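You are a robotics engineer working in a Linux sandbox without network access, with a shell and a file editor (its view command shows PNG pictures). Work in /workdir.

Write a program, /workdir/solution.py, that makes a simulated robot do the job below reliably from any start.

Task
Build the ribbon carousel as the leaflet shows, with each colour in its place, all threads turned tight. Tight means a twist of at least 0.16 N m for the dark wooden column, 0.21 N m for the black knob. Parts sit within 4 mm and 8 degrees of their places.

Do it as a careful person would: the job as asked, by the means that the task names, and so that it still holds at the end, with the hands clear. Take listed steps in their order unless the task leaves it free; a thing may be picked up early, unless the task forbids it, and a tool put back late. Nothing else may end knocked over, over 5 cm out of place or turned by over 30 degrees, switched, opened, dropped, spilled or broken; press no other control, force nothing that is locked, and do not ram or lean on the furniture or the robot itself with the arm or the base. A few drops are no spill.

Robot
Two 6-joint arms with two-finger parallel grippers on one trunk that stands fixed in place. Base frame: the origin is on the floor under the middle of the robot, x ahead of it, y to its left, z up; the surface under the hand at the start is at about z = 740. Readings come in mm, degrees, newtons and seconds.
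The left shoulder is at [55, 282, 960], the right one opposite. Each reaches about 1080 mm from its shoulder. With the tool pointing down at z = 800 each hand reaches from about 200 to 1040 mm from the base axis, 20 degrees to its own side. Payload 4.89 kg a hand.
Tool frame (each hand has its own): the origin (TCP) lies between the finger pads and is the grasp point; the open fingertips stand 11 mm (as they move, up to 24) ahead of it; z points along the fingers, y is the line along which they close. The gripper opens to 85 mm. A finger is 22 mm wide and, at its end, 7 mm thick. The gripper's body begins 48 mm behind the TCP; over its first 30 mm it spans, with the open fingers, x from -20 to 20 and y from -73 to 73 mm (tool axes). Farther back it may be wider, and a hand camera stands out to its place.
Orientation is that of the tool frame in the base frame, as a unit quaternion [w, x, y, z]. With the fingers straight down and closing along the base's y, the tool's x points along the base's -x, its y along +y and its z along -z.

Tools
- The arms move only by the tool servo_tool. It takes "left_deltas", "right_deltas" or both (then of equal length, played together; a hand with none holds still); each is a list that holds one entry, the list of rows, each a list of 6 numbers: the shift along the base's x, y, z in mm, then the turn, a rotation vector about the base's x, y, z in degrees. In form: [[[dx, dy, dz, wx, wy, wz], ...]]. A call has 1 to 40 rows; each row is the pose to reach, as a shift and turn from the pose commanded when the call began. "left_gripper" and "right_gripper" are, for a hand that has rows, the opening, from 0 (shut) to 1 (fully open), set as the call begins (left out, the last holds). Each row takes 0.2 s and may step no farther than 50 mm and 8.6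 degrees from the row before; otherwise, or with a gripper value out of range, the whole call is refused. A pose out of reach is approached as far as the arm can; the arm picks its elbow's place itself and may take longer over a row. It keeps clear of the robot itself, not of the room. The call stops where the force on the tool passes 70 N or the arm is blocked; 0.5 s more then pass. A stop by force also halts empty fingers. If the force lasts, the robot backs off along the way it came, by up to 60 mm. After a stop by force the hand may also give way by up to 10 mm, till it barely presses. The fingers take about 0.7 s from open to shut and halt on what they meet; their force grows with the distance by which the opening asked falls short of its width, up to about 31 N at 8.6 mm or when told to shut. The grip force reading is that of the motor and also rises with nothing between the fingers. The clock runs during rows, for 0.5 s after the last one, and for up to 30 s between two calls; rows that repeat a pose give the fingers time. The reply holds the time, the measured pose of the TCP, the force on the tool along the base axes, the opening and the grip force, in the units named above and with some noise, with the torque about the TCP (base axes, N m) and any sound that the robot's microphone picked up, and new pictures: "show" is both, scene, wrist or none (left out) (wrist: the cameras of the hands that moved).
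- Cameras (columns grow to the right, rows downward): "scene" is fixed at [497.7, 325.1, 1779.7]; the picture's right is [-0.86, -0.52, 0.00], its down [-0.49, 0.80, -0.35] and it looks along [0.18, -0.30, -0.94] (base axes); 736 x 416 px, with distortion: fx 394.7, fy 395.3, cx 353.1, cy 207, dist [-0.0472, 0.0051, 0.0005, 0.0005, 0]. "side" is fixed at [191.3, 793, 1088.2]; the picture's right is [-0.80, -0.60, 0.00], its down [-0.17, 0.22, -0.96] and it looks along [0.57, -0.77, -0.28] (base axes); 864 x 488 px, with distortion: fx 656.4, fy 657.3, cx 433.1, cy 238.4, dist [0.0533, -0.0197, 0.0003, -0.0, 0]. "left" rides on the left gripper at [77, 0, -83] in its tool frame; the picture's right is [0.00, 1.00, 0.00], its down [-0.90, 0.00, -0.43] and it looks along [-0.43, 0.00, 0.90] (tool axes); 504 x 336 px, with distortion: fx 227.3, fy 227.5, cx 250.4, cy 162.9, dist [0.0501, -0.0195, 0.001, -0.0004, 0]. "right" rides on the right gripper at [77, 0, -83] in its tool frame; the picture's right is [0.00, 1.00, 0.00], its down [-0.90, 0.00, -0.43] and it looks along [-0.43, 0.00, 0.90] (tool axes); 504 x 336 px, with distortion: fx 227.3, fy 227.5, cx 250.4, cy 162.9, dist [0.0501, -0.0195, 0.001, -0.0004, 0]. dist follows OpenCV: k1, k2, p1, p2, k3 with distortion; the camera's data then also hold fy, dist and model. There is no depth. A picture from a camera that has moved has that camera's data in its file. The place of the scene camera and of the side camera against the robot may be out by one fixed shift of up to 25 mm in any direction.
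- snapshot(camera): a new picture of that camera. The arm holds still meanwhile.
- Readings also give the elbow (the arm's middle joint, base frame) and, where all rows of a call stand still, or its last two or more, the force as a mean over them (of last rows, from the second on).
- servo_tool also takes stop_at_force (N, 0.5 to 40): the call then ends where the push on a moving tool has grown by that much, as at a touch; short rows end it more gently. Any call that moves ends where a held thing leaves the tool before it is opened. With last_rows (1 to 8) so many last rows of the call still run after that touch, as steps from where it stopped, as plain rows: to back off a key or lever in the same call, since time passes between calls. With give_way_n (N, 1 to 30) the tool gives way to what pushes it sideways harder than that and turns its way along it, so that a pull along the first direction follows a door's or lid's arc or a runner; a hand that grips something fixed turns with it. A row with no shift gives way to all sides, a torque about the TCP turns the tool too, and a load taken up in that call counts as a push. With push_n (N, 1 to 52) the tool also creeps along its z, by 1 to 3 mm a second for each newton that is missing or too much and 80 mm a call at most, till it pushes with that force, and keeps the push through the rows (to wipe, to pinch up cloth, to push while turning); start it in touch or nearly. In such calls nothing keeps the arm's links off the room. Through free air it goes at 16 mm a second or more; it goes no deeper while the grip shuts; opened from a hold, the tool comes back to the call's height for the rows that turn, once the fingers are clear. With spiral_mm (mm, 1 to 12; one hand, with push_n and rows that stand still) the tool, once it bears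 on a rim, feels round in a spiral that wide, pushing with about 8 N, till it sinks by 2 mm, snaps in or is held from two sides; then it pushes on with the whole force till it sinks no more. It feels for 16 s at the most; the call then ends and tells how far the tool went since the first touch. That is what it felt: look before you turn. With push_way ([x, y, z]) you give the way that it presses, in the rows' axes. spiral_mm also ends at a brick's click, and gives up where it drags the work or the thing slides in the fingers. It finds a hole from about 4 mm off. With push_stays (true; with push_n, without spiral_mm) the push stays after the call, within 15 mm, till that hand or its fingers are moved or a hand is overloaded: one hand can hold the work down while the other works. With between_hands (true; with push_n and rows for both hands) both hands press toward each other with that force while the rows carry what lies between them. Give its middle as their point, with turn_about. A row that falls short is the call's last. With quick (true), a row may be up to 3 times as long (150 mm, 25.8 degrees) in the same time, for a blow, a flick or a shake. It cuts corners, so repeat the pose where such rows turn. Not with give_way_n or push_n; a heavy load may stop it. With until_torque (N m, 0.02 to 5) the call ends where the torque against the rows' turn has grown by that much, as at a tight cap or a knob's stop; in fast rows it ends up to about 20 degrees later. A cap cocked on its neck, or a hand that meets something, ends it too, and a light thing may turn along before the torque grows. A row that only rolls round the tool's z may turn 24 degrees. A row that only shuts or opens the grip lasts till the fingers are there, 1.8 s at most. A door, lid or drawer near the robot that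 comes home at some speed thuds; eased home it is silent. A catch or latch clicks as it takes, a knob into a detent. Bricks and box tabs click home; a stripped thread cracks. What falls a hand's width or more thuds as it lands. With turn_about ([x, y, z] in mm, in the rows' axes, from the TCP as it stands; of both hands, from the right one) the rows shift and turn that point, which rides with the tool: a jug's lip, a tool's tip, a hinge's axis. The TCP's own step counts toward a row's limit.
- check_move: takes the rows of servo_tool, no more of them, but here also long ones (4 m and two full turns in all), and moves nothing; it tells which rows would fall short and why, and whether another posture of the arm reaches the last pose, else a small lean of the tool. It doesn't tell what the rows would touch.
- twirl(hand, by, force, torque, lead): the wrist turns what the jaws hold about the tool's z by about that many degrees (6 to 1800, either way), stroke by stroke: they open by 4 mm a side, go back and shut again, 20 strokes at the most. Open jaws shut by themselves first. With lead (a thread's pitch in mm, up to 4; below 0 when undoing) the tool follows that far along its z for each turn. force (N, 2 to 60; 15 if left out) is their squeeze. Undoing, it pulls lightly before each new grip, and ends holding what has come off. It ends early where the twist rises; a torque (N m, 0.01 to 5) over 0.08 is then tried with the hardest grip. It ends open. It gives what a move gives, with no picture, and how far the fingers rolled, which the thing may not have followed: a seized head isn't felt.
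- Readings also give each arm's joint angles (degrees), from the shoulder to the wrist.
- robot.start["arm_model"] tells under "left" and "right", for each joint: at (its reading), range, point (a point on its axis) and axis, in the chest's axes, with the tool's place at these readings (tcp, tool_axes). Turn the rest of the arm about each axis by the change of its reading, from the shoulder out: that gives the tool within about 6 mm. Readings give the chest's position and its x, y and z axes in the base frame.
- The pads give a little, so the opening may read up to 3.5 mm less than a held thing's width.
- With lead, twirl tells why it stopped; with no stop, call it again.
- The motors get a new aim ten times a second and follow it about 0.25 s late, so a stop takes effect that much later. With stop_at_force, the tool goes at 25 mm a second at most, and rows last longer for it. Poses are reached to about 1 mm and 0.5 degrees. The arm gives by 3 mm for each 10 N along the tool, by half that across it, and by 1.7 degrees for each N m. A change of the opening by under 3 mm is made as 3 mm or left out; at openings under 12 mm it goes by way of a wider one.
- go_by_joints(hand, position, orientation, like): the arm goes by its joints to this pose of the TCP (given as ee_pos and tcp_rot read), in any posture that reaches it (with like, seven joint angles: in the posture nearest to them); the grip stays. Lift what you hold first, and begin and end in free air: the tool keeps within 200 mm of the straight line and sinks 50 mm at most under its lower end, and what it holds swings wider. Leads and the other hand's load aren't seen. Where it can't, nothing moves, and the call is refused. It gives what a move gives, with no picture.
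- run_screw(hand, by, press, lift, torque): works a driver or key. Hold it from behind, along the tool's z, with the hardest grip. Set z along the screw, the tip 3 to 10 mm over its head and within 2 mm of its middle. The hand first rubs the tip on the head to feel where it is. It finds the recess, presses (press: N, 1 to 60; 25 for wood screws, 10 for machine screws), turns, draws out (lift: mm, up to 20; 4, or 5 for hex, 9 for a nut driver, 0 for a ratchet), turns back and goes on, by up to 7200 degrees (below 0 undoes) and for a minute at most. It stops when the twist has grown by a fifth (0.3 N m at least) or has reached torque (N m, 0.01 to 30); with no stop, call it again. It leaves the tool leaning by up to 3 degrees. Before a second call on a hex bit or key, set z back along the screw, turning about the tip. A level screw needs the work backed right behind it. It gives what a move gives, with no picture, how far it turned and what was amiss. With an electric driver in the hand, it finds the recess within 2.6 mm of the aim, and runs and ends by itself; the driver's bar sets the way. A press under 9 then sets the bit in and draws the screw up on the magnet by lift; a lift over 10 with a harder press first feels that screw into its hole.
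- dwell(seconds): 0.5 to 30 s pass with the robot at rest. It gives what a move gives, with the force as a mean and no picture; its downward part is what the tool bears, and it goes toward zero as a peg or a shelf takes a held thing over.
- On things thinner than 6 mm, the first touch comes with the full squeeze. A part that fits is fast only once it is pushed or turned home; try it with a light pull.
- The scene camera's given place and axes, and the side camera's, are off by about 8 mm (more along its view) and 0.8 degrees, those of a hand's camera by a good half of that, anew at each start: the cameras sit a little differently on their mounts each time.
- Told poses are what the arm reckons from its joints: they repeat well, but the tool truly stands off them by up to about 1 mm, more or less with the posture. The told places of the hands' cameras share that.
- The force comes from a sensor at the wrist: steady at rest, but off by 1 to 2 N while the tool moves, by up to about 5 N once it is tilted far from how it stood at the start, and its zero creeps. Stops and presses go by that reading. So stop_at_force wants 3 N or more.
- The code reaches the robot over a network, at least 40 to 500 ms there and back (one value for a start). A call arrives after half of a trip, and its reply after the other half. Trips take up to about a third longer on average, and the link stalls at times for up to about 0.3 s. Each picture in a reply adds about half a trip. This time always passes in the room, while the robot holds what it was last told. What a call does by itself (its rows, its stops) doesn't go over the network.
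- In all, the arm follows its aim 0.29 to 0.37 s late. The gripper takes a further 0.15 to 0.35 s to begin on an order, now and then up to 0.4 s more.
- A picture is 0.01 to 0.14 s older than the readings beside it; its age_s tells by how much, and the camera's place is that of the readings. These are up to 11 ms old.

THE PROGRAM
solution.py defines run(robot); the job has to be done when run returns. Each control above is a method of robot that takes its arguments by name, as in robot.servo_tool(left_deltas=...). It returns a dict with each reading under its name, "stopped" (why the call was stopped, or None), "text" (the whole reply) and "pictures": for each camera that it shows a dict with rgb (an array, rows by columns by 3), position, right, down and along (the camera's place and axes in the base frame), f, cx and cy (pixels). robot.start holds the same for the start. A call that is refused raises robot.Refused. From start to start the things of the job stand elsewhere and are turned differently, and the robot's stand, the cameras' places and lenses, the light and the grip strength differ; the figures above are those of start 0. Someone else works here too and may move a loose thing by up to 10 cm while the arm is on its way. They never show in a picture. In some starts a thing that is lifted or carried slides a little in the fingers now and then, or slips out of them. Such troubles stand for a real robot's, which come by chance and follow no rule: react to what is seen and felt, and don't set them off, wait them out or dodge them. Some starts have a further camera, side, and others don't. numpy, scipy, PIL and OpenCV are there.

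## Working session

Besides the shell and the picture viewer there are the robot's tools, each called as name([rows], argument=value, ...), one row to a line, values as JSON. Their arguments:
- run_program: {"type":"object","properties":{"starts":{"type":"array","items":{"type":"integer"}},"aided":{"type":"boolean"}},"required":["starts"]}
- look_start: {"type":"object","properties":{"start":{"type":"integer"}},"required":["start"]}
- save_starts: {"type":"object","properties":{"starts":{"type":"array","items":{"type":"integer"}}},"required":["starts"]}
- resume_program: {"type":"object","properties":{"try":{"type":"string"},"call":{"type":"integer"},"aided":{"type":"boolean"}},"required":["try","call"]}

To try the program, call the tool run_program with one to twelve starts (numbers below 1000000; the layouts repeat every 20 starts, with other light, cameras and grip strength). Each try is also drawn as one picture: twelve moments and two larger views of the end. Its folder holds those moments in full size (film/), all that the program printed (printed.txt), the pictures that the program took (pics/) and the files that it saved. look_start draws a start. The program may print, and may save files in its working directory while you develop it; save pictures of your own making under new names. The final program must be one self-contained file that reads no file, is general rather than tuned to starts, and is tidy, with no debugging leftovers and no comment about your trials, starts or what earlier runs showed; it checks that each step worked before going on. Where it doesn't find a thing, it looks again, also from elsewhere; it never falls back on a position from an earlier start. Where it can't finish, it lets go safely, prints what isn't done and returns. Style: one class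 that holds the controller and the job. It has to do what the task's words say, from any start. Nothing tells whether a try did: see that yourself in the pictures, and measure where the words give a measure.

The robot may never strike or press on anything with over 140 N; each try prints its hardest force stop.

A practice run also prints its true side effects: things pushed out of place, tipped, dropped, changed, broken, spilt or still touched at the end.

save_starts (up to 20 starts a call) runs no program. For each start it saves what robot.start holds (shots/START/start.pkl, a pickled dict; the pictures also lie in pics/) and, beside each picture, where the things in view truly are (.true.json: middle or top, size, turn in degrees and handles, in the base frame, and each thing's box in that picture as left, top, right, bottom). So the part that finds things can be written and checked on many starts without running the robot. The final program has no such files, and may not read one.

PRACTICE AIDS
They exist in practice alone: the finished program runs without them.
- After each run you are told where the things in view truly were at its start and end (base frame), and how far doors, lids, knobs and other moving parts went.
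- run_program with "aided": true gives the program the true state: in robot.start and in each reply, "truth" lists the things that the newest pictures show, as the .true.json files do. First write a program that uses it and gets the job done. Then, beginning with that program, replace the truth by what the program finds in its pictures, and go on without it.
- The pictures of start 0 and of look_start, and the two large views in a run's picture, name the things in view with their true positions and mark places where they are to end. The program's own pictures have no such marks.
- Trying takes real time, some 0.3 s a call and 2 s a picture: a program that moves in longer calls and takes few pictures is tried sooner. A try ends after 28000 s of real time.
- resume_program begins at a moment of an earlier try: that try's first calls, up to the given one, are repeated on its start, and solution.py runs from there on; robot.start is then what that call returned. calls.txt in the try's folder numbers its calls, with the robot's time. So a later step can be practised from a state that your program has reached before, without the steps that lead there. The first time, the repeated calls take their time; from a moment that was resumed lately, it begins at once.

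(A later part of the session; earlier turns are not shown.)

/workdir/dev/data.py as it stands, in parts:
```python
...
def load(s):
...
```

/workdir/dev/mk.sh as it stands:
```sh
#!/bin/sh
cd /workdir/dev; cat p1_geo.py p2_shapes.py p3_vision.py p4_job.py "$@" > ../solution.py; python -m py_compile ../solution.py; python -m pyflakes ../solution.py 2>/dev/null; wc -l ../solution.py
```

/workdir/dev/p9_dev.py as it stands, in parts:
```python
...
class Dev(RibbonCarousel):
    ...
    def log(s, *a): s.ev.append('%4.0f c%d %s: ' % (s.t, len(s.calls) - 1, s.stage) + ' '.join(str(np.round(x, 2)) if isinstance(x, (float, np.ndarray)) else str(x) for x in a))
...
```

```bash
cd /workdir && wc -l dev/p*.py
cut -c1-150 runs/012_start52/events.txt; echo; cut -c1-150 runs/012_start46/events.txt | grep -v twist; python - <<'EOF'
import pickle
for s,rng in ((46,range(225,242)),):
    D=pickle.load(open(f'runs/012_start{s}/log.pkl','rb'))
    for i in rng:
        st,n,r=D['calls'][i]; print(i,st,n[1:4],r['left_ee_pos'],r['left_tcp_rot'],r['left_opening'],(r['stopped'] or '')[:90])
EOF
```

```text
  116 dev/p1_geo.py
  159 dev/p2_shapes.py
  206 dev/p3_vision.py
  569 dev/p4_job.py
   49 dev/p9_dev.py
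    5 dev/pr.py
 1104 total
 124 c66 dark wooden column: lower True aim-seat [0. 0.] short 0.18 held [-0.19  0.25 37.42] 0.64
 142 c80 dark wooden column: twist 130.1 0.0
 207 c105 dark wooden column: twist 8.02 -0.09
 211 c109 dark wooden column: twist 2.64 0.12
 215 c113 dark wooden column: twist -3.09 0.22
 218 c117 dark wooden column: twist -4.7 0.27
 260 c147 back spindle: lower False aim-seat [0. 0.] short 14.13 held [-9.000e-02  3.000e-02  5.457e+01] 0.32
 264 c150 back spindle: lower False aim-seat [1.5 0. ] short 14.03 held [-9.000e-02  3.000e-02  5.457e+01] 0.32
 270 c155 back spindle: lower False aim-seat [0.75 1.3 ] short 15.53 held [-9.000e-02  3.000e-02  5.457e+01] 0.32
 276 c160 back spindle: lower False aim-seat [-0.75  1.3 ] short 14.83 held [-9.000e-02  3.000e-02  5.457e+01] 0.32
 281 c165 back spindle: lower False aim-seat [-1.5  0. ] short 15.03 held [-9.000e-02  3.000e-02  5.457e+01] 0.32
 287 c170 back spindle: lower False aim-seat [-0.75 -1.3 ] short 14.73 held [-9.000e-02  3.000e-02  5.457e+01] 0.32
 293 c175 back spindle: lower False aim-seat [ 0.75 -1.3 ] short 14.93 held [-9.000e-02  3.000e-02  5.457e+01] 0.32
 297 c178 back spindle: lower False aim-seat [3. 0.] short 16.13 held [-9.000e-02  3.000e-02  5.457e+01] 0.32
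 302 c183 back spindle: lower False aim-seat [2.3  1.93] short 16.23 held [-9.000e-02  3.000e-02  5.457e+01] 0.32
 308 c188 back spindle: lower False aim-seat [0.52 2.95] short 16.33 held [-9.000e-02  3.000e-02  5.457e+01] 0.32
 313 c193 back spindle: lower False aim-seat [-1.5  2.6] short 16.03 held [-9.000e-02  3.000e-02  5.457e+01] 0.32
 319 c198 back spindle: lower False aim-seat [-2.82  1.03] short 16.03 held [-9.000e-02  3.000e-02  5.457e+01] 0.32
 324 c203 back spindle: lower False aim-seat [-2.82 -1.03] short 16.04 held [-9.000e-02  3.000e-02  5.457e+01] 0.32
 329 c207 back spindle: lower False aim-seat [-1.5 -2.6] short 16.13 held [-9.000e-02  3.000e-02  5.457e+01] 0.32
 335 c212 back spindle: lower False aim-seat [ 0.52 -2.95] short 16.23 held [-9.000e-02  3.000e-02  5.457e+01] 0.32
 340 c217 back spindle: lower False aim-seat [ 2.3  -1.93] short 16.04 held [-9.000e-02  3.000e-02  5.457e+01] 0.32
 355 c228 back spindle: lower True aim-seat [0. 0.] short 0.01 held [-0.2   0.07 54.59] 0.37
 396 c257 left spindle: lower True aim-seat [0. 0.] short -0.18 held [-0.29  0.09 55.38] 0.28
 437 c286 right spindle: lower True aim-seat [0. 0.] short 0.07 held [-0.16  0.07 55.23] 0.3
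 484 c320 blue spool: lower True aim-seat [ 0.87 -0.66] short -1.9 held [ 0.1   0.11 21.54] 0.11
 530 c353 red spool: lower True aim-seat [-0.23 -0.18] short -2.2 held [-0.04  0.08 21.45] 0.26
 578 c387 purple spool: lower True aim-seat [0.52 0.48] short -1.9 held [-0.06  0.1  27.25] 0.66
 622 c419 orange spool: lower True aim-seat [ 0.19 -0.31] short 0.6 held [-0.71  0.13 19.98] 0.13
 670 c452 teal spool: lower True aim-seat [ 0.21 -0.15] short 0.41 held [-0.67  0.05 20.89] 0.19
 717 c486 yellow spool: lower True aim-seat [ 0.42 -0.22] short 0.66 held [ 0.1   0.11 25.04] 0.08
 761 c517 green spool: lower True aim-seat [0.57 0.5 ] short 0.19 held [ 0.62  0.11 19.03] 0.54
 804 c549 pink spool: lower True aim-seat [0.14 0.11] short 0.62 held [-0.54  0.07 18.98] 0.15
 848 c581 cover: lower True aim-seat [0. 0.] short 2.17 held [30.29 -0.   13.83] 0.11
 855 c587 cover: TROUBLE the cover does not sit in its place
 873 c598 cover: TROUBLE the right hand did not get where it should
 891 c609 cover: TROUBLE the right hand did not get where it should
 910 c620 cover: TROUBLE the right hand did not get where it should
 930 c631 cover: TROUBLE the right hand did not get where it should
 951 c642 cover: TROUBLE the right hand did not get where it should

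 138 c64 dark wooden column: lower True aim-seat [0. 0.] short -0.22 held [-1.400e-01  3.000e-02  3.743e+01] 0.12
 298 c148 back spindle: lower True aim-seat [0. 0.] short -0.01 held [ 1.49  0.14 55.2 ] 0.65
 347 c178 left spindle: lower True aim-seat [0. 0.] short 0.01 held [-0.21  0.08 55.8 ] 0.25
 394 c207 right spindle: lower True aim-seat [0. 0.] short -0.1 held [-0.6 -0.  55.2] 0.23
 435 c233 blue spool: TROUBLE the left hand did not get where it should
 439 c236 blue spool: TROUBLE the left hand did not get where it should
 443 c239 blue spool: TROUBLE the left hand did not get where it should
 446 c242 blue spool: TROUBLE the left hand did not get where it should
 450 c245 blue spool: TROUBLE the left hand did not get where it should
 454 c248 blue spool: TROUBLE the left hand did not get where it should
225 blue spool ['go', 'reach', 'take'] [755.6, 264.8, 818.2] [-0.003, 0.003, 1.0, 0.0] 64.4 
226 blue spool ['feel', 'feel', 'take'] [754.4, 264.4, 782.4] [-0.003, 0.002, 1.0, 0.0] 64.4 
227 blue spool ['stay', 'look', 'look'] [754.4, 264.4, 782.5] [-0.003, 0.002, 1.0, 0.0] 64.4 
228 blue spool ['stay', 'take', 'mount'] [754.4, 264.3, 782.6] [-0.003, 0.002, 1.0, 0.0] 47.9 
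229 blue spool ['go', 'take', 'mount'] [753.8, 264.5, 812.3] [-0.003, 0.002, 1.0, 0.0] 47.9 
230 blue spool ['go', 'travel', 'look_down'] [753.8, 264.9, 938.3] [-0.003, 0.002, 1.0, 0.0] 47.9 
231 blue spool ['go', 'travel', 'look_down'] [814.8, -31.7, 998.0] [0.003, 0.014, 1.0, -0.002] 47.9 
232 blue spool ['stay', 'look', 'look'] [815.1, -31.3, 998.2] [0.003, 0.014, 1.0, -0.002] 47.9 
233 blue spool ['go', 'travel', 'look_down'] [816.7, -31.4, 996.4] [0.004, 0.014, 1.0, -0.002] 47.9 
234 blue spool ['go', 'travel', 'look_down'] [816.2, -32.7, 997.3] [0.005, 0.014, 1.0, -0.003] 47.9 
235 blue spool ['stay', 'look', 'look'] [816.1, -32.7, 997.2] [0.005, 0.014, 1.0, -0.003] 47.9 
236 blue spool ['go', 'travel', 'look_down'] [817.9, -33.5, 994.9] [0.007, 0.014, 1.0, -0.004] 47.9 
237 blue spool ['go', 'travel', 'look_down'] [816.5, -34.7, 996.7] [0.007, 0.018, 1.0, -0.004] 47.9 
238 blue spool ['stay', 'look', 'look'] [816.5, -34.7, 996.7] [0.007, 0.018, 1.0, -0.004] 47.9 
239 blue spool ['go', 'travel', 'look_down'] [818.4, -34.4, 994.6] [0.008, 0.018, 1.0, -0.004] 47.9 
240 blue spool ['go', 'travel', 'look_down'] [816.5, -34.9, 996.0] [0.007, 0.018, 1.0, -0.004] 47.9 
241 blue spool ['stay', 'look', 'look'] [816.5, -35.0, 995.9] [0.007, 0.018, 1.0, -0.004] 47.9 
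```

```bash
cd /workdir && ls dev runs && cat dev/p1_geo.py dev/p2_shapes.py
```

```text
dev:
a1.py
base.py
data.py
dims.py
ds.py
e1.py
e2.py
e3.py
e4.py
e5.py
e6.py
e7.py
e8.py
eng.py
geo.py
geo_old.py
leafcheck.py
listtruth.py
mk.sh
p1_geo.py
p2_shapes.py
p3_vision.py
p4_job.py
p9_dev.py
pr.py
sheet.py
t1.py
t2.py
t3.py
t4.py
t5.py
t6.py
t7.py
t8.py
z.py

runs:
002_start7
003_start0
004_start0
005_start0
006_start0
007_start0
008_start0
009_start20
009_start21
009_start22
009_start23
009_start24
009_start25
009_start26
009_start27
009_start28
009_start29
009_start30
009_start31
010_start4
011_start32
011_start33
011_start34
011_start35
011_start36
011_start37
011_start38
011_start40
011_start41
011_start42
011_start43
011_start45
012_start46
012_start52
from functools import lru_cache
from itertools import product
from types import SimpleNamespace as Record

import cv2
import numpy as np
from scipy.optimize import least_squares
from scipy.spatial import ConvexHull
from scipy.spatial.transform import Rotation

UP = np.array([0.0, 0.0, 1.0])
DOWN = np.diag([-1.0, 1.0, -1.0])
CAMERA_OFFSET = 77.0


def unit(v):
    v = np.asarray(v, float)
    return v / (np.linalg.norm(v, axis=-1, keepdims=True) + 1e-12)


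def turn(vector):
    return Rotation.from_rotvec(vector, degrees=True).as_matrix()


def turn_vector(rot):
    return Rotation.from_matrix(rot).as_rotvec(degrees=True)


def heading(angle):
    a = np.radians(angle)
    return np.stack([np.cos(a), np.sin(a), np.zeros_like(a)], -1)


def bearing(v):
    return float(np.degrees(np.arctan2(v[1], v[0])))


def wrap(angle, period=360.0):
    return (angle + period / 2) % period - period / 2


def angle_between(a, b):
    return float(np.degrees(np.arccos(np.clip(unit(a) @ unit(b), -1, 1))))


def swing(a, b):
    """The shortest rotation that takes direction a to direction b."""
    axis = np.cross(a, b)
    if np.linalg.norm(axis) < 1e-9:
        axis = np.cross(a, [0.3, 0.5, 0.8])
    return turn(unit(axis) * angle_between(a, b))


def pose(place=(0, 0, 0), rot=None):
    m = np.eye(4)
    m[:3, 3] = place
    if rot is not None:
        m[:3, :3] = rot
    return m


def apply(m, points):
    return np.asarray(points) @ m[:3, :3].T + m[:3, 3]


def inverse(m):
    return pose(-m[:3, :3].T @ m[:3, 3], m[:3, :3].T)


def shifted(m, shift):
    return pose(m[:3, 3] + shift, m[:3, :3])


def tool_axes(yaw, lean=(0, 0, 0)):
    """Fingers down, the camera on the side opposite to the bearing yaw, then leant by a rotation vector."""
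    return turn(lean) @ turn((0, 0, yaw)) @ DOWN


def yaw_and_lean(rot):
    lean = swing(-UP, rot[:, 2])
    return bearing(-(lean.T @ rot)[:, 0]), turn_vector(lean)


def tilt(m):
    return angle_between(m[:3, 2], UP)


def fingertip(opening):
    """How far the fingertips stand ahead of the TCP."""
    return np.sqrt(57.15 ** 2 - (opening / 2 - 5.2) ** 2) - 32.3


def project(view, points, camera=None):
    camera = view.camera if camera is None else camera
    local = (np.asarray(points) - camera[:3, 3]) @ camera[:3, :3]
    depth = np.maximum(local[..., 2], 1e-3)
    x, y = local[..., 0] / depth, local[..., 1] / depth
    r2 = np.minimum(x * x + y * y, 2.2)
    k1, k2, p1, p2, k3 = view.dist
    gain = 1 + r2 * (k1 + r2 * (k2 + r2 * k3))
    xd = x * gain + 2 * p1 * x * y + p2 * (r2 + 2 * x * x)
    yd = y * gain + 2 * p2 * x * y + p1 * (r2 + 2 * y * y)
    return np.stack([xd, yd], -1) * view.focal + view.centre


def in_picture(view, pixels, margin=2):
    size = np.array(view.rgb.shape[1::-1])
    return ((pixels >= margin) & (pixels <= size - 1 - margin)).all(-1)


def sample(image, pixels):
    flat = np.clip(pixels.reshape(-1, 2), -10, 5000).astype(np.float32)
    count = len(flat)
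    flat = np.vstack([flat, np.zeros((-count % 512 or 512, 2), np.float32)]).reshape(-1, 512, 2)
    values = cv2.remap(image, flat, None, cv2.INTER_LINEAR, borderMode=cv2.BORDER_REPLICATE)
    return values.reshape(-1, *image.shape[2:])[:count].reshape(*pixels.shape[:-1], *image.shape[2:])


# Models of the things: convex lumps, flat rings on their faces, and colour probes for searching.

TABLE = 740.0
SOCKET_RADIUS = 54.0
SPOOL_HEIGHTS = dict(blue=30, red=30, purple=42, orange=28, teal=28, yellow=38, green=20, pink=20)

# Hue, its tolerance, and the ranges of saturation and of brightness against the table's white.
PAINTS = dict(
    red=(359, 11, 0.36, 2, 0.15, 2), pink=(334, 12, 0.17, 0.56, 0.25, 2),
    orange=(24, 4.5, 0.56, 2, 0.2, 2), yellow=(47, 7, 0.46, 2, 0.25, 2),
    green=(130, 28, 0.21, 2, 0.12, 2), teal=(184, 15, 0.32, 2, 0.15, 2),
    blue=(220, 13, 0.38, 2, 0.15, 2), purple=(266, 22, 0.23, 2, 0.15, 2),
    wood=(30.5, 5.5, 0.33, 0.66, 0.3, 2), pale=(35.5, 7, 0.22, 0.54, 0.4, 2),
    brass=(42, 6.5, 0.55, 2, 0.25, 2), walnut=(19, 9, 0.26, 0.66, 0.12, 0.66),
    black=(0, 400, -1, 0.24, -1, 0.36), white=(0, 400, -1, 0.2, 0.55, 2),
    steel=(0, 400, -1, 0.22, 0.2, 2))


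def circle(radius, z, count=12, centre=(0, 0, 0)):
    return radius * heading(np.arange(count) * 360 / count) + UP * z + centre


def lump(points, paint=None, shade=-1e3):
    """A convex piece. Its edges below the height shade lie in shadow and aren't used."""
    planes = np.unique(ConvexHull(points).equations.round(4), axis=0)
    return Record(points=np.asarray(points, float), planes=planes, paint=paint, shade=shade)


def turned(profile, paint, centre=(0, 0, 0), shade=-1e3):
    count = 72 if max(r for r, _ in profile) > 40 else 28
    return lump(np.vstack([circle(r, z, count, centre) for r, z in profile]), paint, shade)


def box(low, high):
    return lump(list(product(*zip(low, high))))


def ring(radius, z, paint, hollow=False, centre=(0, 0, 0), facing=1):
    return Record(radius=radius, centre=UP * z + centre, paint=paint, hollow=hollow, facing=facing)


def rod_probes(radius, heights, paint):
    """Probes for a round thing whose x axis is turned to the camera."""
    inside = [(0, 0, z) for z in heights]
    inside += [(0, y * radius * 0.55, z) for z in heights for y in (-1, 1) if radius > 8]
    beside = [(0, y * (radius + 6), z) for z in heights for y in (-1, 1)]
    return [(paint, 1, np.array(inside, float)), (paint, -1, np.array(beside, float))]


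def spool_shape(colour):
    h = SPOOL_HEIGHTS[colour]
    lumps = [turned([(24, 0), (24, 2)], colour), turned([(22, 2), (22, h - 2)], colour),
             turned([(24, h - 2), (24, h)], colour)]
    rings = [ring(r, z, colour, hollow, facing=1 if z else -1)
             for z in (0, h) for r, hollow in ((24, False), (12, True))]
    around = circle(31, h, 8)[2:7]
    probes = [(colour, 1, circle(18, h, 8)), ('white', 0.6, circle(9, h, 6)), (colour, -1, around)]
    return Record(lumps=lumps, rings=rings, probes=probes, radius=24, height=h,
                  lying=rod_probes(24, (0.25 * h, 0.75 * h), colour))


def spindle_shape():
    lumps = [turned([(4, 0), (5, 1), (5, 121), (4, 122)], 'pale')]
    probes = rod_probes(5, (75, 25, 50, 100, 118), 'pale') + [('pale', -0.3, np.array([[-6., 0, 130]]))]
    return Record(lumps=lumps, rings=[], probes=probes, radius=5, height=122,
                  lying=rod_probes(5, (61, 4, 32, 90, 118), 'pale'))


def column_shape():
    lumps = [turned([(13, 0), (13.9, 0.8), (12.4, 104), (11.5, 105)], 'walnut'),
             turned([(4, 105), (4, 124), (3.2, 125)], 'steel')]
    probes = rod_probes(14, (50, 10, 30, 70, 92), 'walnut')
    return Record(lumps=lumps, rings=[], probes=probes, radius=14, height=125,
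                  lying=probes + [('walnut', -0.5, np.array([[0, 0, -12.], [0, 0, 117]]))])


def knob_shape():
    lumps = [turned([(12, 0), (12, 7)], 'black'),
             turned([(13.5, 7), (15.5, 11), (15.6, 19.7), (13, 25)], 'black')]
    probes = [('black', 1, np.vstack([circle(12, 16, 8), circle(5, 25, 3)])), ('black', -1, circle(24, 18, 10))]
    beyond = np.array([[0, 0, -14.], [0, 0, 39]])
    return Record(lumps=lumps, rings=[], probes=probes, radius=16, height=25,
                  lying=rod_probes(16, (16, 10, 21), 'black') + [('black', -0.5, beyond)])


def cover_shape():
    ends = SOCKET_RADIUS * heading(np.array([0, 120, 240]))
    lumps = [turned([(21, 0), (21, 9)], 'wood')]
    lumps += [lump(np.vstack([circle(13, z, 24, c) for z in (0, 9) for c in (0, end / 2, end)]), 'wood')
              for end in ends]
    rings = [ring(5.35, 9, 'wood', True, end) for end in ends] + [ring(4.1, 9, 'wood', True)]
    on = np.vstack([circle(r, 9, 3) for r in (13, 28, 42, 63)])
    off = np.vstack([-circle(r, -9, 3) for r in (36, 54)] + [circle(80, 9, 3)])
    return Record(lumps=lumps, rings=rings, probes=[('wood', 1, on), ('wood', -1, off)], radius=67, height=9,
                  headings=range(0, 120, 8))


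def foot_shape():
    sockets = SOCKET_RADIUS * heading(np.array([0, 120, 240]))
    lumps = [turned([(85.5, 0), (85.9, 17.8), (85.3, 19)], 'wood', shade=10)]
    lumps += [turned([(13.7, 20), (13.7, 35), (12.8, 36)], 'brass', c, 27) for c in sockets]
    lumps.append(lump(list(product((-58, -74.2), (-23, 23), (19.8, 20.2))), 'brass'))
    plate = np.array([(x, y, 20.0) for x in (-61, -71) for y in (-18, -6, 6, 18)])
    bare = np.vstack([plate @ turn((0, 0, a)).T for a in (120, 240)])
    probes = [('wood', 1, circle(79, 20, 12)), ('wood', -1, circle(102, 10, 12)),
              ('brass', 0.5, np.vstack([circle(10, 36, 4, c) for c in sockets])),
              ('brass', 0.5, plate), ('brass', -0.5, bare)]
    return Record(lumps=lumps, rings=[], probes=probes, radius=86, height=36, headings=range(0, 360, 10))


@lru_cache(None)
def gripper(opening):
    """The hand as lumps in the tool frame: fingers, links, body, wrist and, last, the camera."""
    tip, half = fingertip(opening), opening / 2
    sides = [((-11, half, tip - 38), (11, half + 7, tip)),
             ((-8, half + 7, tip - 45), (8, half + 14, tip - 3)),
             ((-19, max(half - 3, 3), -48), (19, half + 33, tip - 41)),
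             ((-20, 0, -100), (20, 62 + 0.14 * opening, -48))]
    sides += [((a[0], -b[1], a[2]), (b[0], -a[1], b[2])) for a, b in sides]
    return [box(*corners) for corners in sides + [((-38, -42, -260), (38, 42, -78)), ((30, -22, -260), (97, 22, -70))]]


def skin(lumps):
    """Points all over the outside of some lumps."""
    layers = [part.points for part in lumps]
    for part in lumps:
        heights = np.arange(part.points[:, 2].min() + 8, part.points[:, 2].max(), 8)
        layers += [part.points[::3] * (1, 1, 0) + UP * z for z in heights]
    return np.vstack(layers)


def clearance(tool, opening, points):
    """The least gap between the hand and these points."""
    local = apply(inverse(tool), points)
    gaps = (np.maximum(part.points.min(0) - local, local - part.points.max(0)) for part in gripper(round(opening)))
    return min(np.linalg.norm(np.maximum(gap, 0), axis=1).min() for gap in gaps)


def centre(shape, at):
    return apply(at, UP * shape.height / 2)


def end_for_end(shape, at):
    return at @ pose(UP * shape.height, turn((180, 0, 0)))


def around(point, reach=140):
    return tuple((c - reach, c + reach) for c in point[:2])


def squared(part, held):
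    """How a part sits in the tool frame once the pads have centred and straightened it."""
    rot = swing(held[:3, 2], held[:3, 2] * (1, 0, 1)) @ held[:3, :3]
    if part.kind == 'cover':
        rot = rot @ turn((0, 0, -wrap(bearing(rot[0]), 120)))
    pinch = apply(inverse(held), (0, 0, 12)) * (0, 0, 1)
    return pose(apply(held, pinch) * (1, 0, 1) - rot @ pinch, rot)
```

```bash
cd /workdir && cat dev/p3_vision.py
```

```text
# Vision: a colour search for where a thing lies, then a fit of its edges.

def table_white(rgb):
    pixels = rgb[::3, ::3].reshape(-1, 3).astype(float)
    bright = pixels.max(1)
    plain = (pixels.min(1) > 0.78 * bright) & (bright >= np.percentile(bright, 60))
    return np.median(pixels[plain] if plain.any() else pixels, 0)


def develop(view, white):
    """Prepares a picture: hue, saturation and brightness, and channels that favour colour edges."""
    rgb = cv2.GaussianBlur((view.rgb / white).astype(np.float32), (0, 0), 0.7)
    view.hsv = cv2.split(cv2.cvtColor(rgb, cv2.COLOR_RGB2HSV))
    view.tones = rgb @ np.float32([[0.3, 1.2, 0.6], [0.3, -1.2, 0.6], [0.3, 0, -1.2]])
    view.maps = {}
    view.free = np.ones(rgb.shape[:2], np.float32)
    for part in gripper(round(view.opening))[:-2]:
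        corners = project(view, apply(view.tool, np.maximum(part.points, (-99, -99, -60))))
        cv2.fillConvexPoly(view.free, cv2.convexHull(corners.astype(np.int32)), 0)
    view.free = cv2.erode(view.free, np.ones((9, 9)), borderValue=0)


def paint_map(view, paint):
    if paint not in view.maps:
        hue, span, sat_low, sat_high, low, high = PAINTS[paint]
        h, s, v = view.hsv
        margins = ((span - np.abs(wrap(h - hue))) / (0.4 * span), np.minimum(s - sat_low, sat_high - s) / 0.08,
                   np.minimum(v - low, high - v) / 0.1)
        view.maps[paint] = np.clip(np.min(margins, 0) + 0.5, 0, 1).astype(np.float32)
    return view.maps[paint]


def probe_scores(probes, places, axes, views, round_thing):
    """How well each of many poses agrees with the colours in the views, up to about 1."""
    total, count = np.zeros(len(places)), np.zeros(len(places))
    for view in views:
        rot = axes
        if round_thing:
            side = unit(np.cross(axes[:, :, 2], view.camera[:3, 3] - places))
            rot = np.stack([np.cross(side, axes[:, :, 2]), side, axes[:, :, 2]], -1)
        score, seen = np.zeros(len(places)), []
        for paint, weight, points in probes:
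            pixels = project(view, places[:, None] + points @ rot.transpose(0, 2, 1))
            free = sample(view.free, pixels)
            score += weight * (sample(paint_map(view, paint), pixels) * free).sum(1) / (free.sum(1) + 0.2)
            seen.append(free.mean(1))
        share = np.clip(np.mean(seen, 0) * 2.5 - 1.25, 0, 1)
        total += share * score
        count += share
    return total / (count + 0.4) / sum(w for _, w, _ in probes if w > 0)


def search(shape, views, area, level, lying=False, most=4):
    """The likeliest distinct poses of a shape that rests at about this level, with their scores."""
    round_thing = hasattr(shape, 'lying')
    probes = shape.lying if lying else shape.probes
    step = float(np.clip(shape.radius / 6, 2.5, 7))
    cells = np.stack(np.meshgrid(np.arange(*area[0], step), np.arange(*area[1], step), [level]), -1).reshape(-1, 3)
    if lying:
        turns = [turn((0, 0, a)) @ turn((0, 90, 0)) for a in range(0, 360, 6 if shape.height > 60 else 15)]
        cells, middle = cells + UP * shape.radius, shape.height / 2
    else:
        turns, middle = [turn((0, 0, a)) for a in getattr(shape, 'headings', [0])], 0
    first = [(probes[0][0], 1, probes[0][2] * (1, 1, 0) if lying else probes[0][2])]
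    rough = probe_scores(first if round_thing else probes[:2], cells, np.tile(turns[0], (len(cells), 1, 1)), views, False)
    if not round_thing and shape.radius < 80:
        rough = probe_scores([(probes[0][0], 1, circle(13, 9, 6))], cells, np.tile(turns[0], (len(cells), 1, 1)), views, False)
    cells = cells[np.argsort(-rough)[:min(int((rough > 0.2).sum()), 90000 // len(turns))]]
    axes = np.tile(turns, (len(cells), 1, 1))
    centres = np.repeat(cells, len(turns), 0)
    places = centres - middle * axes[:, :, 2]
    scores = probe_scores(probes, places, axes, views, round_thing) if len(cells) else np.zeros(0)
    found = []
    while len(found) < most and len(scores) and scores.max() > 0.2:
        best = scores.argmax()
        found.append((float(scores[best]), pose(places[best], axes[best])))
        scores[np.linalg.norm(centres - centres[best], axis=1) < max(shape.radius, 30)] = 0
    return found


def crossing(part, points, eye):
    """Where the lines from the points (at 0) to the eye (at 1) enter and leave a lump."""
    depth = points @ part.planes[:, :3].T + part.planes[:, 3]
    slope = part.planes[:, :3] @ eye + part.planes[:, 3] - depth
    at = -depth / np.where(np.abs(slope) < 1e-9, 1e-9, slope)
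    return np.where(slope < 0, at, -9).max(1), np.where(slope >= 0, at, 9).min(1)


def hidden(points, eye, lumps):
    result = np.zeros(len(points), bool)
    for part in lumps:
        enter, leave = crossing(part, points, eye)
        result |= (leave > np.maximum(enter, 0.006) + 0.002) & (enter < 1)
    return result


def outline(view, shape, at, others):
    """The edges of a shape that a view should show: points, outward ways in the picture, paints."""
    eye = apply(inverse(at), view.camera[:3, 3])
    curves = []
    for part in shape.lumps:
        order = cv2.convexHull(project(view, apply(at, part.points)).astype(np.float32), returnPoints=False)
        curves.append((part.points[order[:, 0]], part.paint, 1, part))
    for r in shape.rings:
        if unit(eye - r.centre)[2] * r.facing > 0.25:
            curves.append((circle(r.radius, 0, 48, r.centre), r.paint, -1 if r.hollow else 1, None))
    edges = []
    for corners, paint, outward, part in curves:
        corners = np.vstack([corners, corners[:1]])
        pixels = project(view, apply(at, corners))
        steps = np.diff(pixels, axis=0)
        run = np.r_[0, np.cumsum(np.linalg.norm(steps, axis=1))]
        marks = np.linspace(0, run[-1], int(np.clip(run[-1] / 2.5, 10, 140)), endpoint=False) + 0.01
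        points = np.stack([np.interp(marks, run, corners[:, k]) for k in range(3)], 1)
        sense = np.sign(np.sum(pixels[:-1, 0] * steps[:, 1] - pixels[:-1, 1] * steps[:, 0])) * outward
        ways = unit(steps[np.clip(np.searchsorted(run, marks) - 1, 0, len(steps) - 1)])[:, ::-1] * (sense, -sense)
        keep = in_picture(view, project(view, apply(at, points)), 5)
        if part:
            keep &= points[:, 2] > part.shade
        for other in shape.lumps:
            if other is not part and keep.any():
                enter, leave = crossing(other, points, eye)
                merges = part is not None and other.paint == paint
                keep &= ~(leave > (enter if merges else np.maximum(enter, 0.006)) + 0.0005)
        edges.append((points[keep], ways[keep], np.full(keep.sum(), paint)))
    points, ways, paints = (np.concatenate(column) for column in zip(*edges))
    keep = np.ones(len(points), bool)
    for lumps, where in [(gripper(round(view.opening))[:-2], view.tool)] + others:
        keep &= ~hidden(apply(inverse(where) @ at, points), apply(inverse(where), view.camera[:3, 3]), lumps)
    return points[keep], ways[keep], paints[keep]


def find_edges(view, pixels, ways, paints, reach):
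    """For each expected edge, how far along its way the true one lies, and how clear it is."""
    steps = np.arange(-reach - 3, reach + 3.1, 0.5)
    lines = pixels[:, None] + ways[:, None] * steps[None, :, None]
    tones = sample(view.tones, lines)
    member = np.zeros(lines.shape[:2])
    for paint in set(paints):
        member[paints == paint] = sample(paint_map(view, paint), lines[paints == paint])
    rise = np.linalg.norm(tones[:, 2:] - tones[:, :-2], axis=2)
    slope = rise[:, 5:-5]
    peak = (slope >= rise[:, 4:-6]) & (slope > rise[:, 6:-4])
    inside = np.max([member[:, k:k - 12] for k in range(4)], 0)
    outside = np.mean([member[:, k:member.shape[1] + k - 12] for k in range(9, 13)], 0)
    clarity = peak * slope / (slope + 0.04) * (0.25 + 0.75 * inside) * (1 - 0.6 * outside)
    best = np.argmax(clarity * np.exp(-0.7 * (steps[6:-6] / reach) ** 2), 1)
    rows = np.arange(len(pixels))
    before, here, after = (rise[rows, best + k] for k in (4, 5, 6))
    fine = np.clip(0.25 * (after - before) / np.maximum(2 * here - before - after, 1e-6), -0.3, 0.3)
    return steps[6:-6][best] + fine, clarity[rows, best]


def nudge(values):
    return pose(values[:3], turn(values[3:]))


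def fit(shape, start, views, slack, frame=None, others=(), reaches=(7, 4, 2.5, 2), calibrate=False):
    """Moves a shape till its edges lie on those in the views.

    slack gives how far it may be expected to shift (mm) and turn (degrees) along the axes of frame.
    With calibrate, the camera's seat on the hand is corrected as well.
    """
    frame = shifted(start, start[:3, 2] * shape.height / 2) if frame is None else frame
    spread = np.r_[slack, (4, 4, 4, 0.7, 0.7, 0.7) if calibrate else np.zeros(6)]
    loose = spread > 0
    cameras = [view.camera for view in views]

    def state(scaled):
        values = np.zeros(12)
        values[loose] = scaled * spread[loose]
        return frame @ nudge(values[:6]) @ inverse(frame) @ start, nudge(values[6:])

    def misses(scaled):
        at, seat = state(scaled)
        return [((project(view, apply(at, points), camera @ seat) - goals) * ways).sum(1)
                for view, camera, (points, ways, goals, _) in zip(views, cameras, marks)]

    def errors(scaled):
        return np.r_[np.concatenate(misses(scaled)) * weights, scaled]

    scaled = np.zeros(loose.sum())
    for reach in reaches:
        at, seat = state(scaled)
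        marks = []
        for view, camera in zip(views, cameras):
            view.camera = camera @ seat
            points, ways, paints = outline(view, shape, at, list(others))
            pixels = project(view, apply(at, points))
            offsets, clarity = find_edges(view, pixels, ways, paints, reach)
            marks.append((points, ways, pixels + ways * offsets[:, None], clarity))
        clarity = np.concatenate([mark[3] for mark in marks])
        for tolerance in (reach, reach / 2, reach / 4):
            weights = np.sqrt(clarity) / (1 + (np.concatenate(misses(scaled)) / tolerance) ** 2) / max(1, reach / 2.5)
            now = errors(scaled)
            slopes = np.stack([(errors(scaled + 1e-3 * e) - now) / 1e-3 for e in np.eye(len(scaled))], 1)
            scaled = scaled - np.linalg.lstsq(slopes, now, rcond=None)[0]
    at, seat = state(scaled)
    for view, camera in zip(views, cameras):
        view.camera = camera @ seat
    agree = [np.minimum(mark[3] / 0.35, 1) * (np.abs(miss) < 1.2) for mark, miss in zip(marks, misses(scaled))]
    return Record(pose=at, seat=seat, support=sum(a.sum() for a in agree) / (len(clarity) + 5),
                  supports=[a.sum() / (len(a) + 5) for a in agree], count=len(clarity),
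                  marks=marks, misses=misses(scaled))
```

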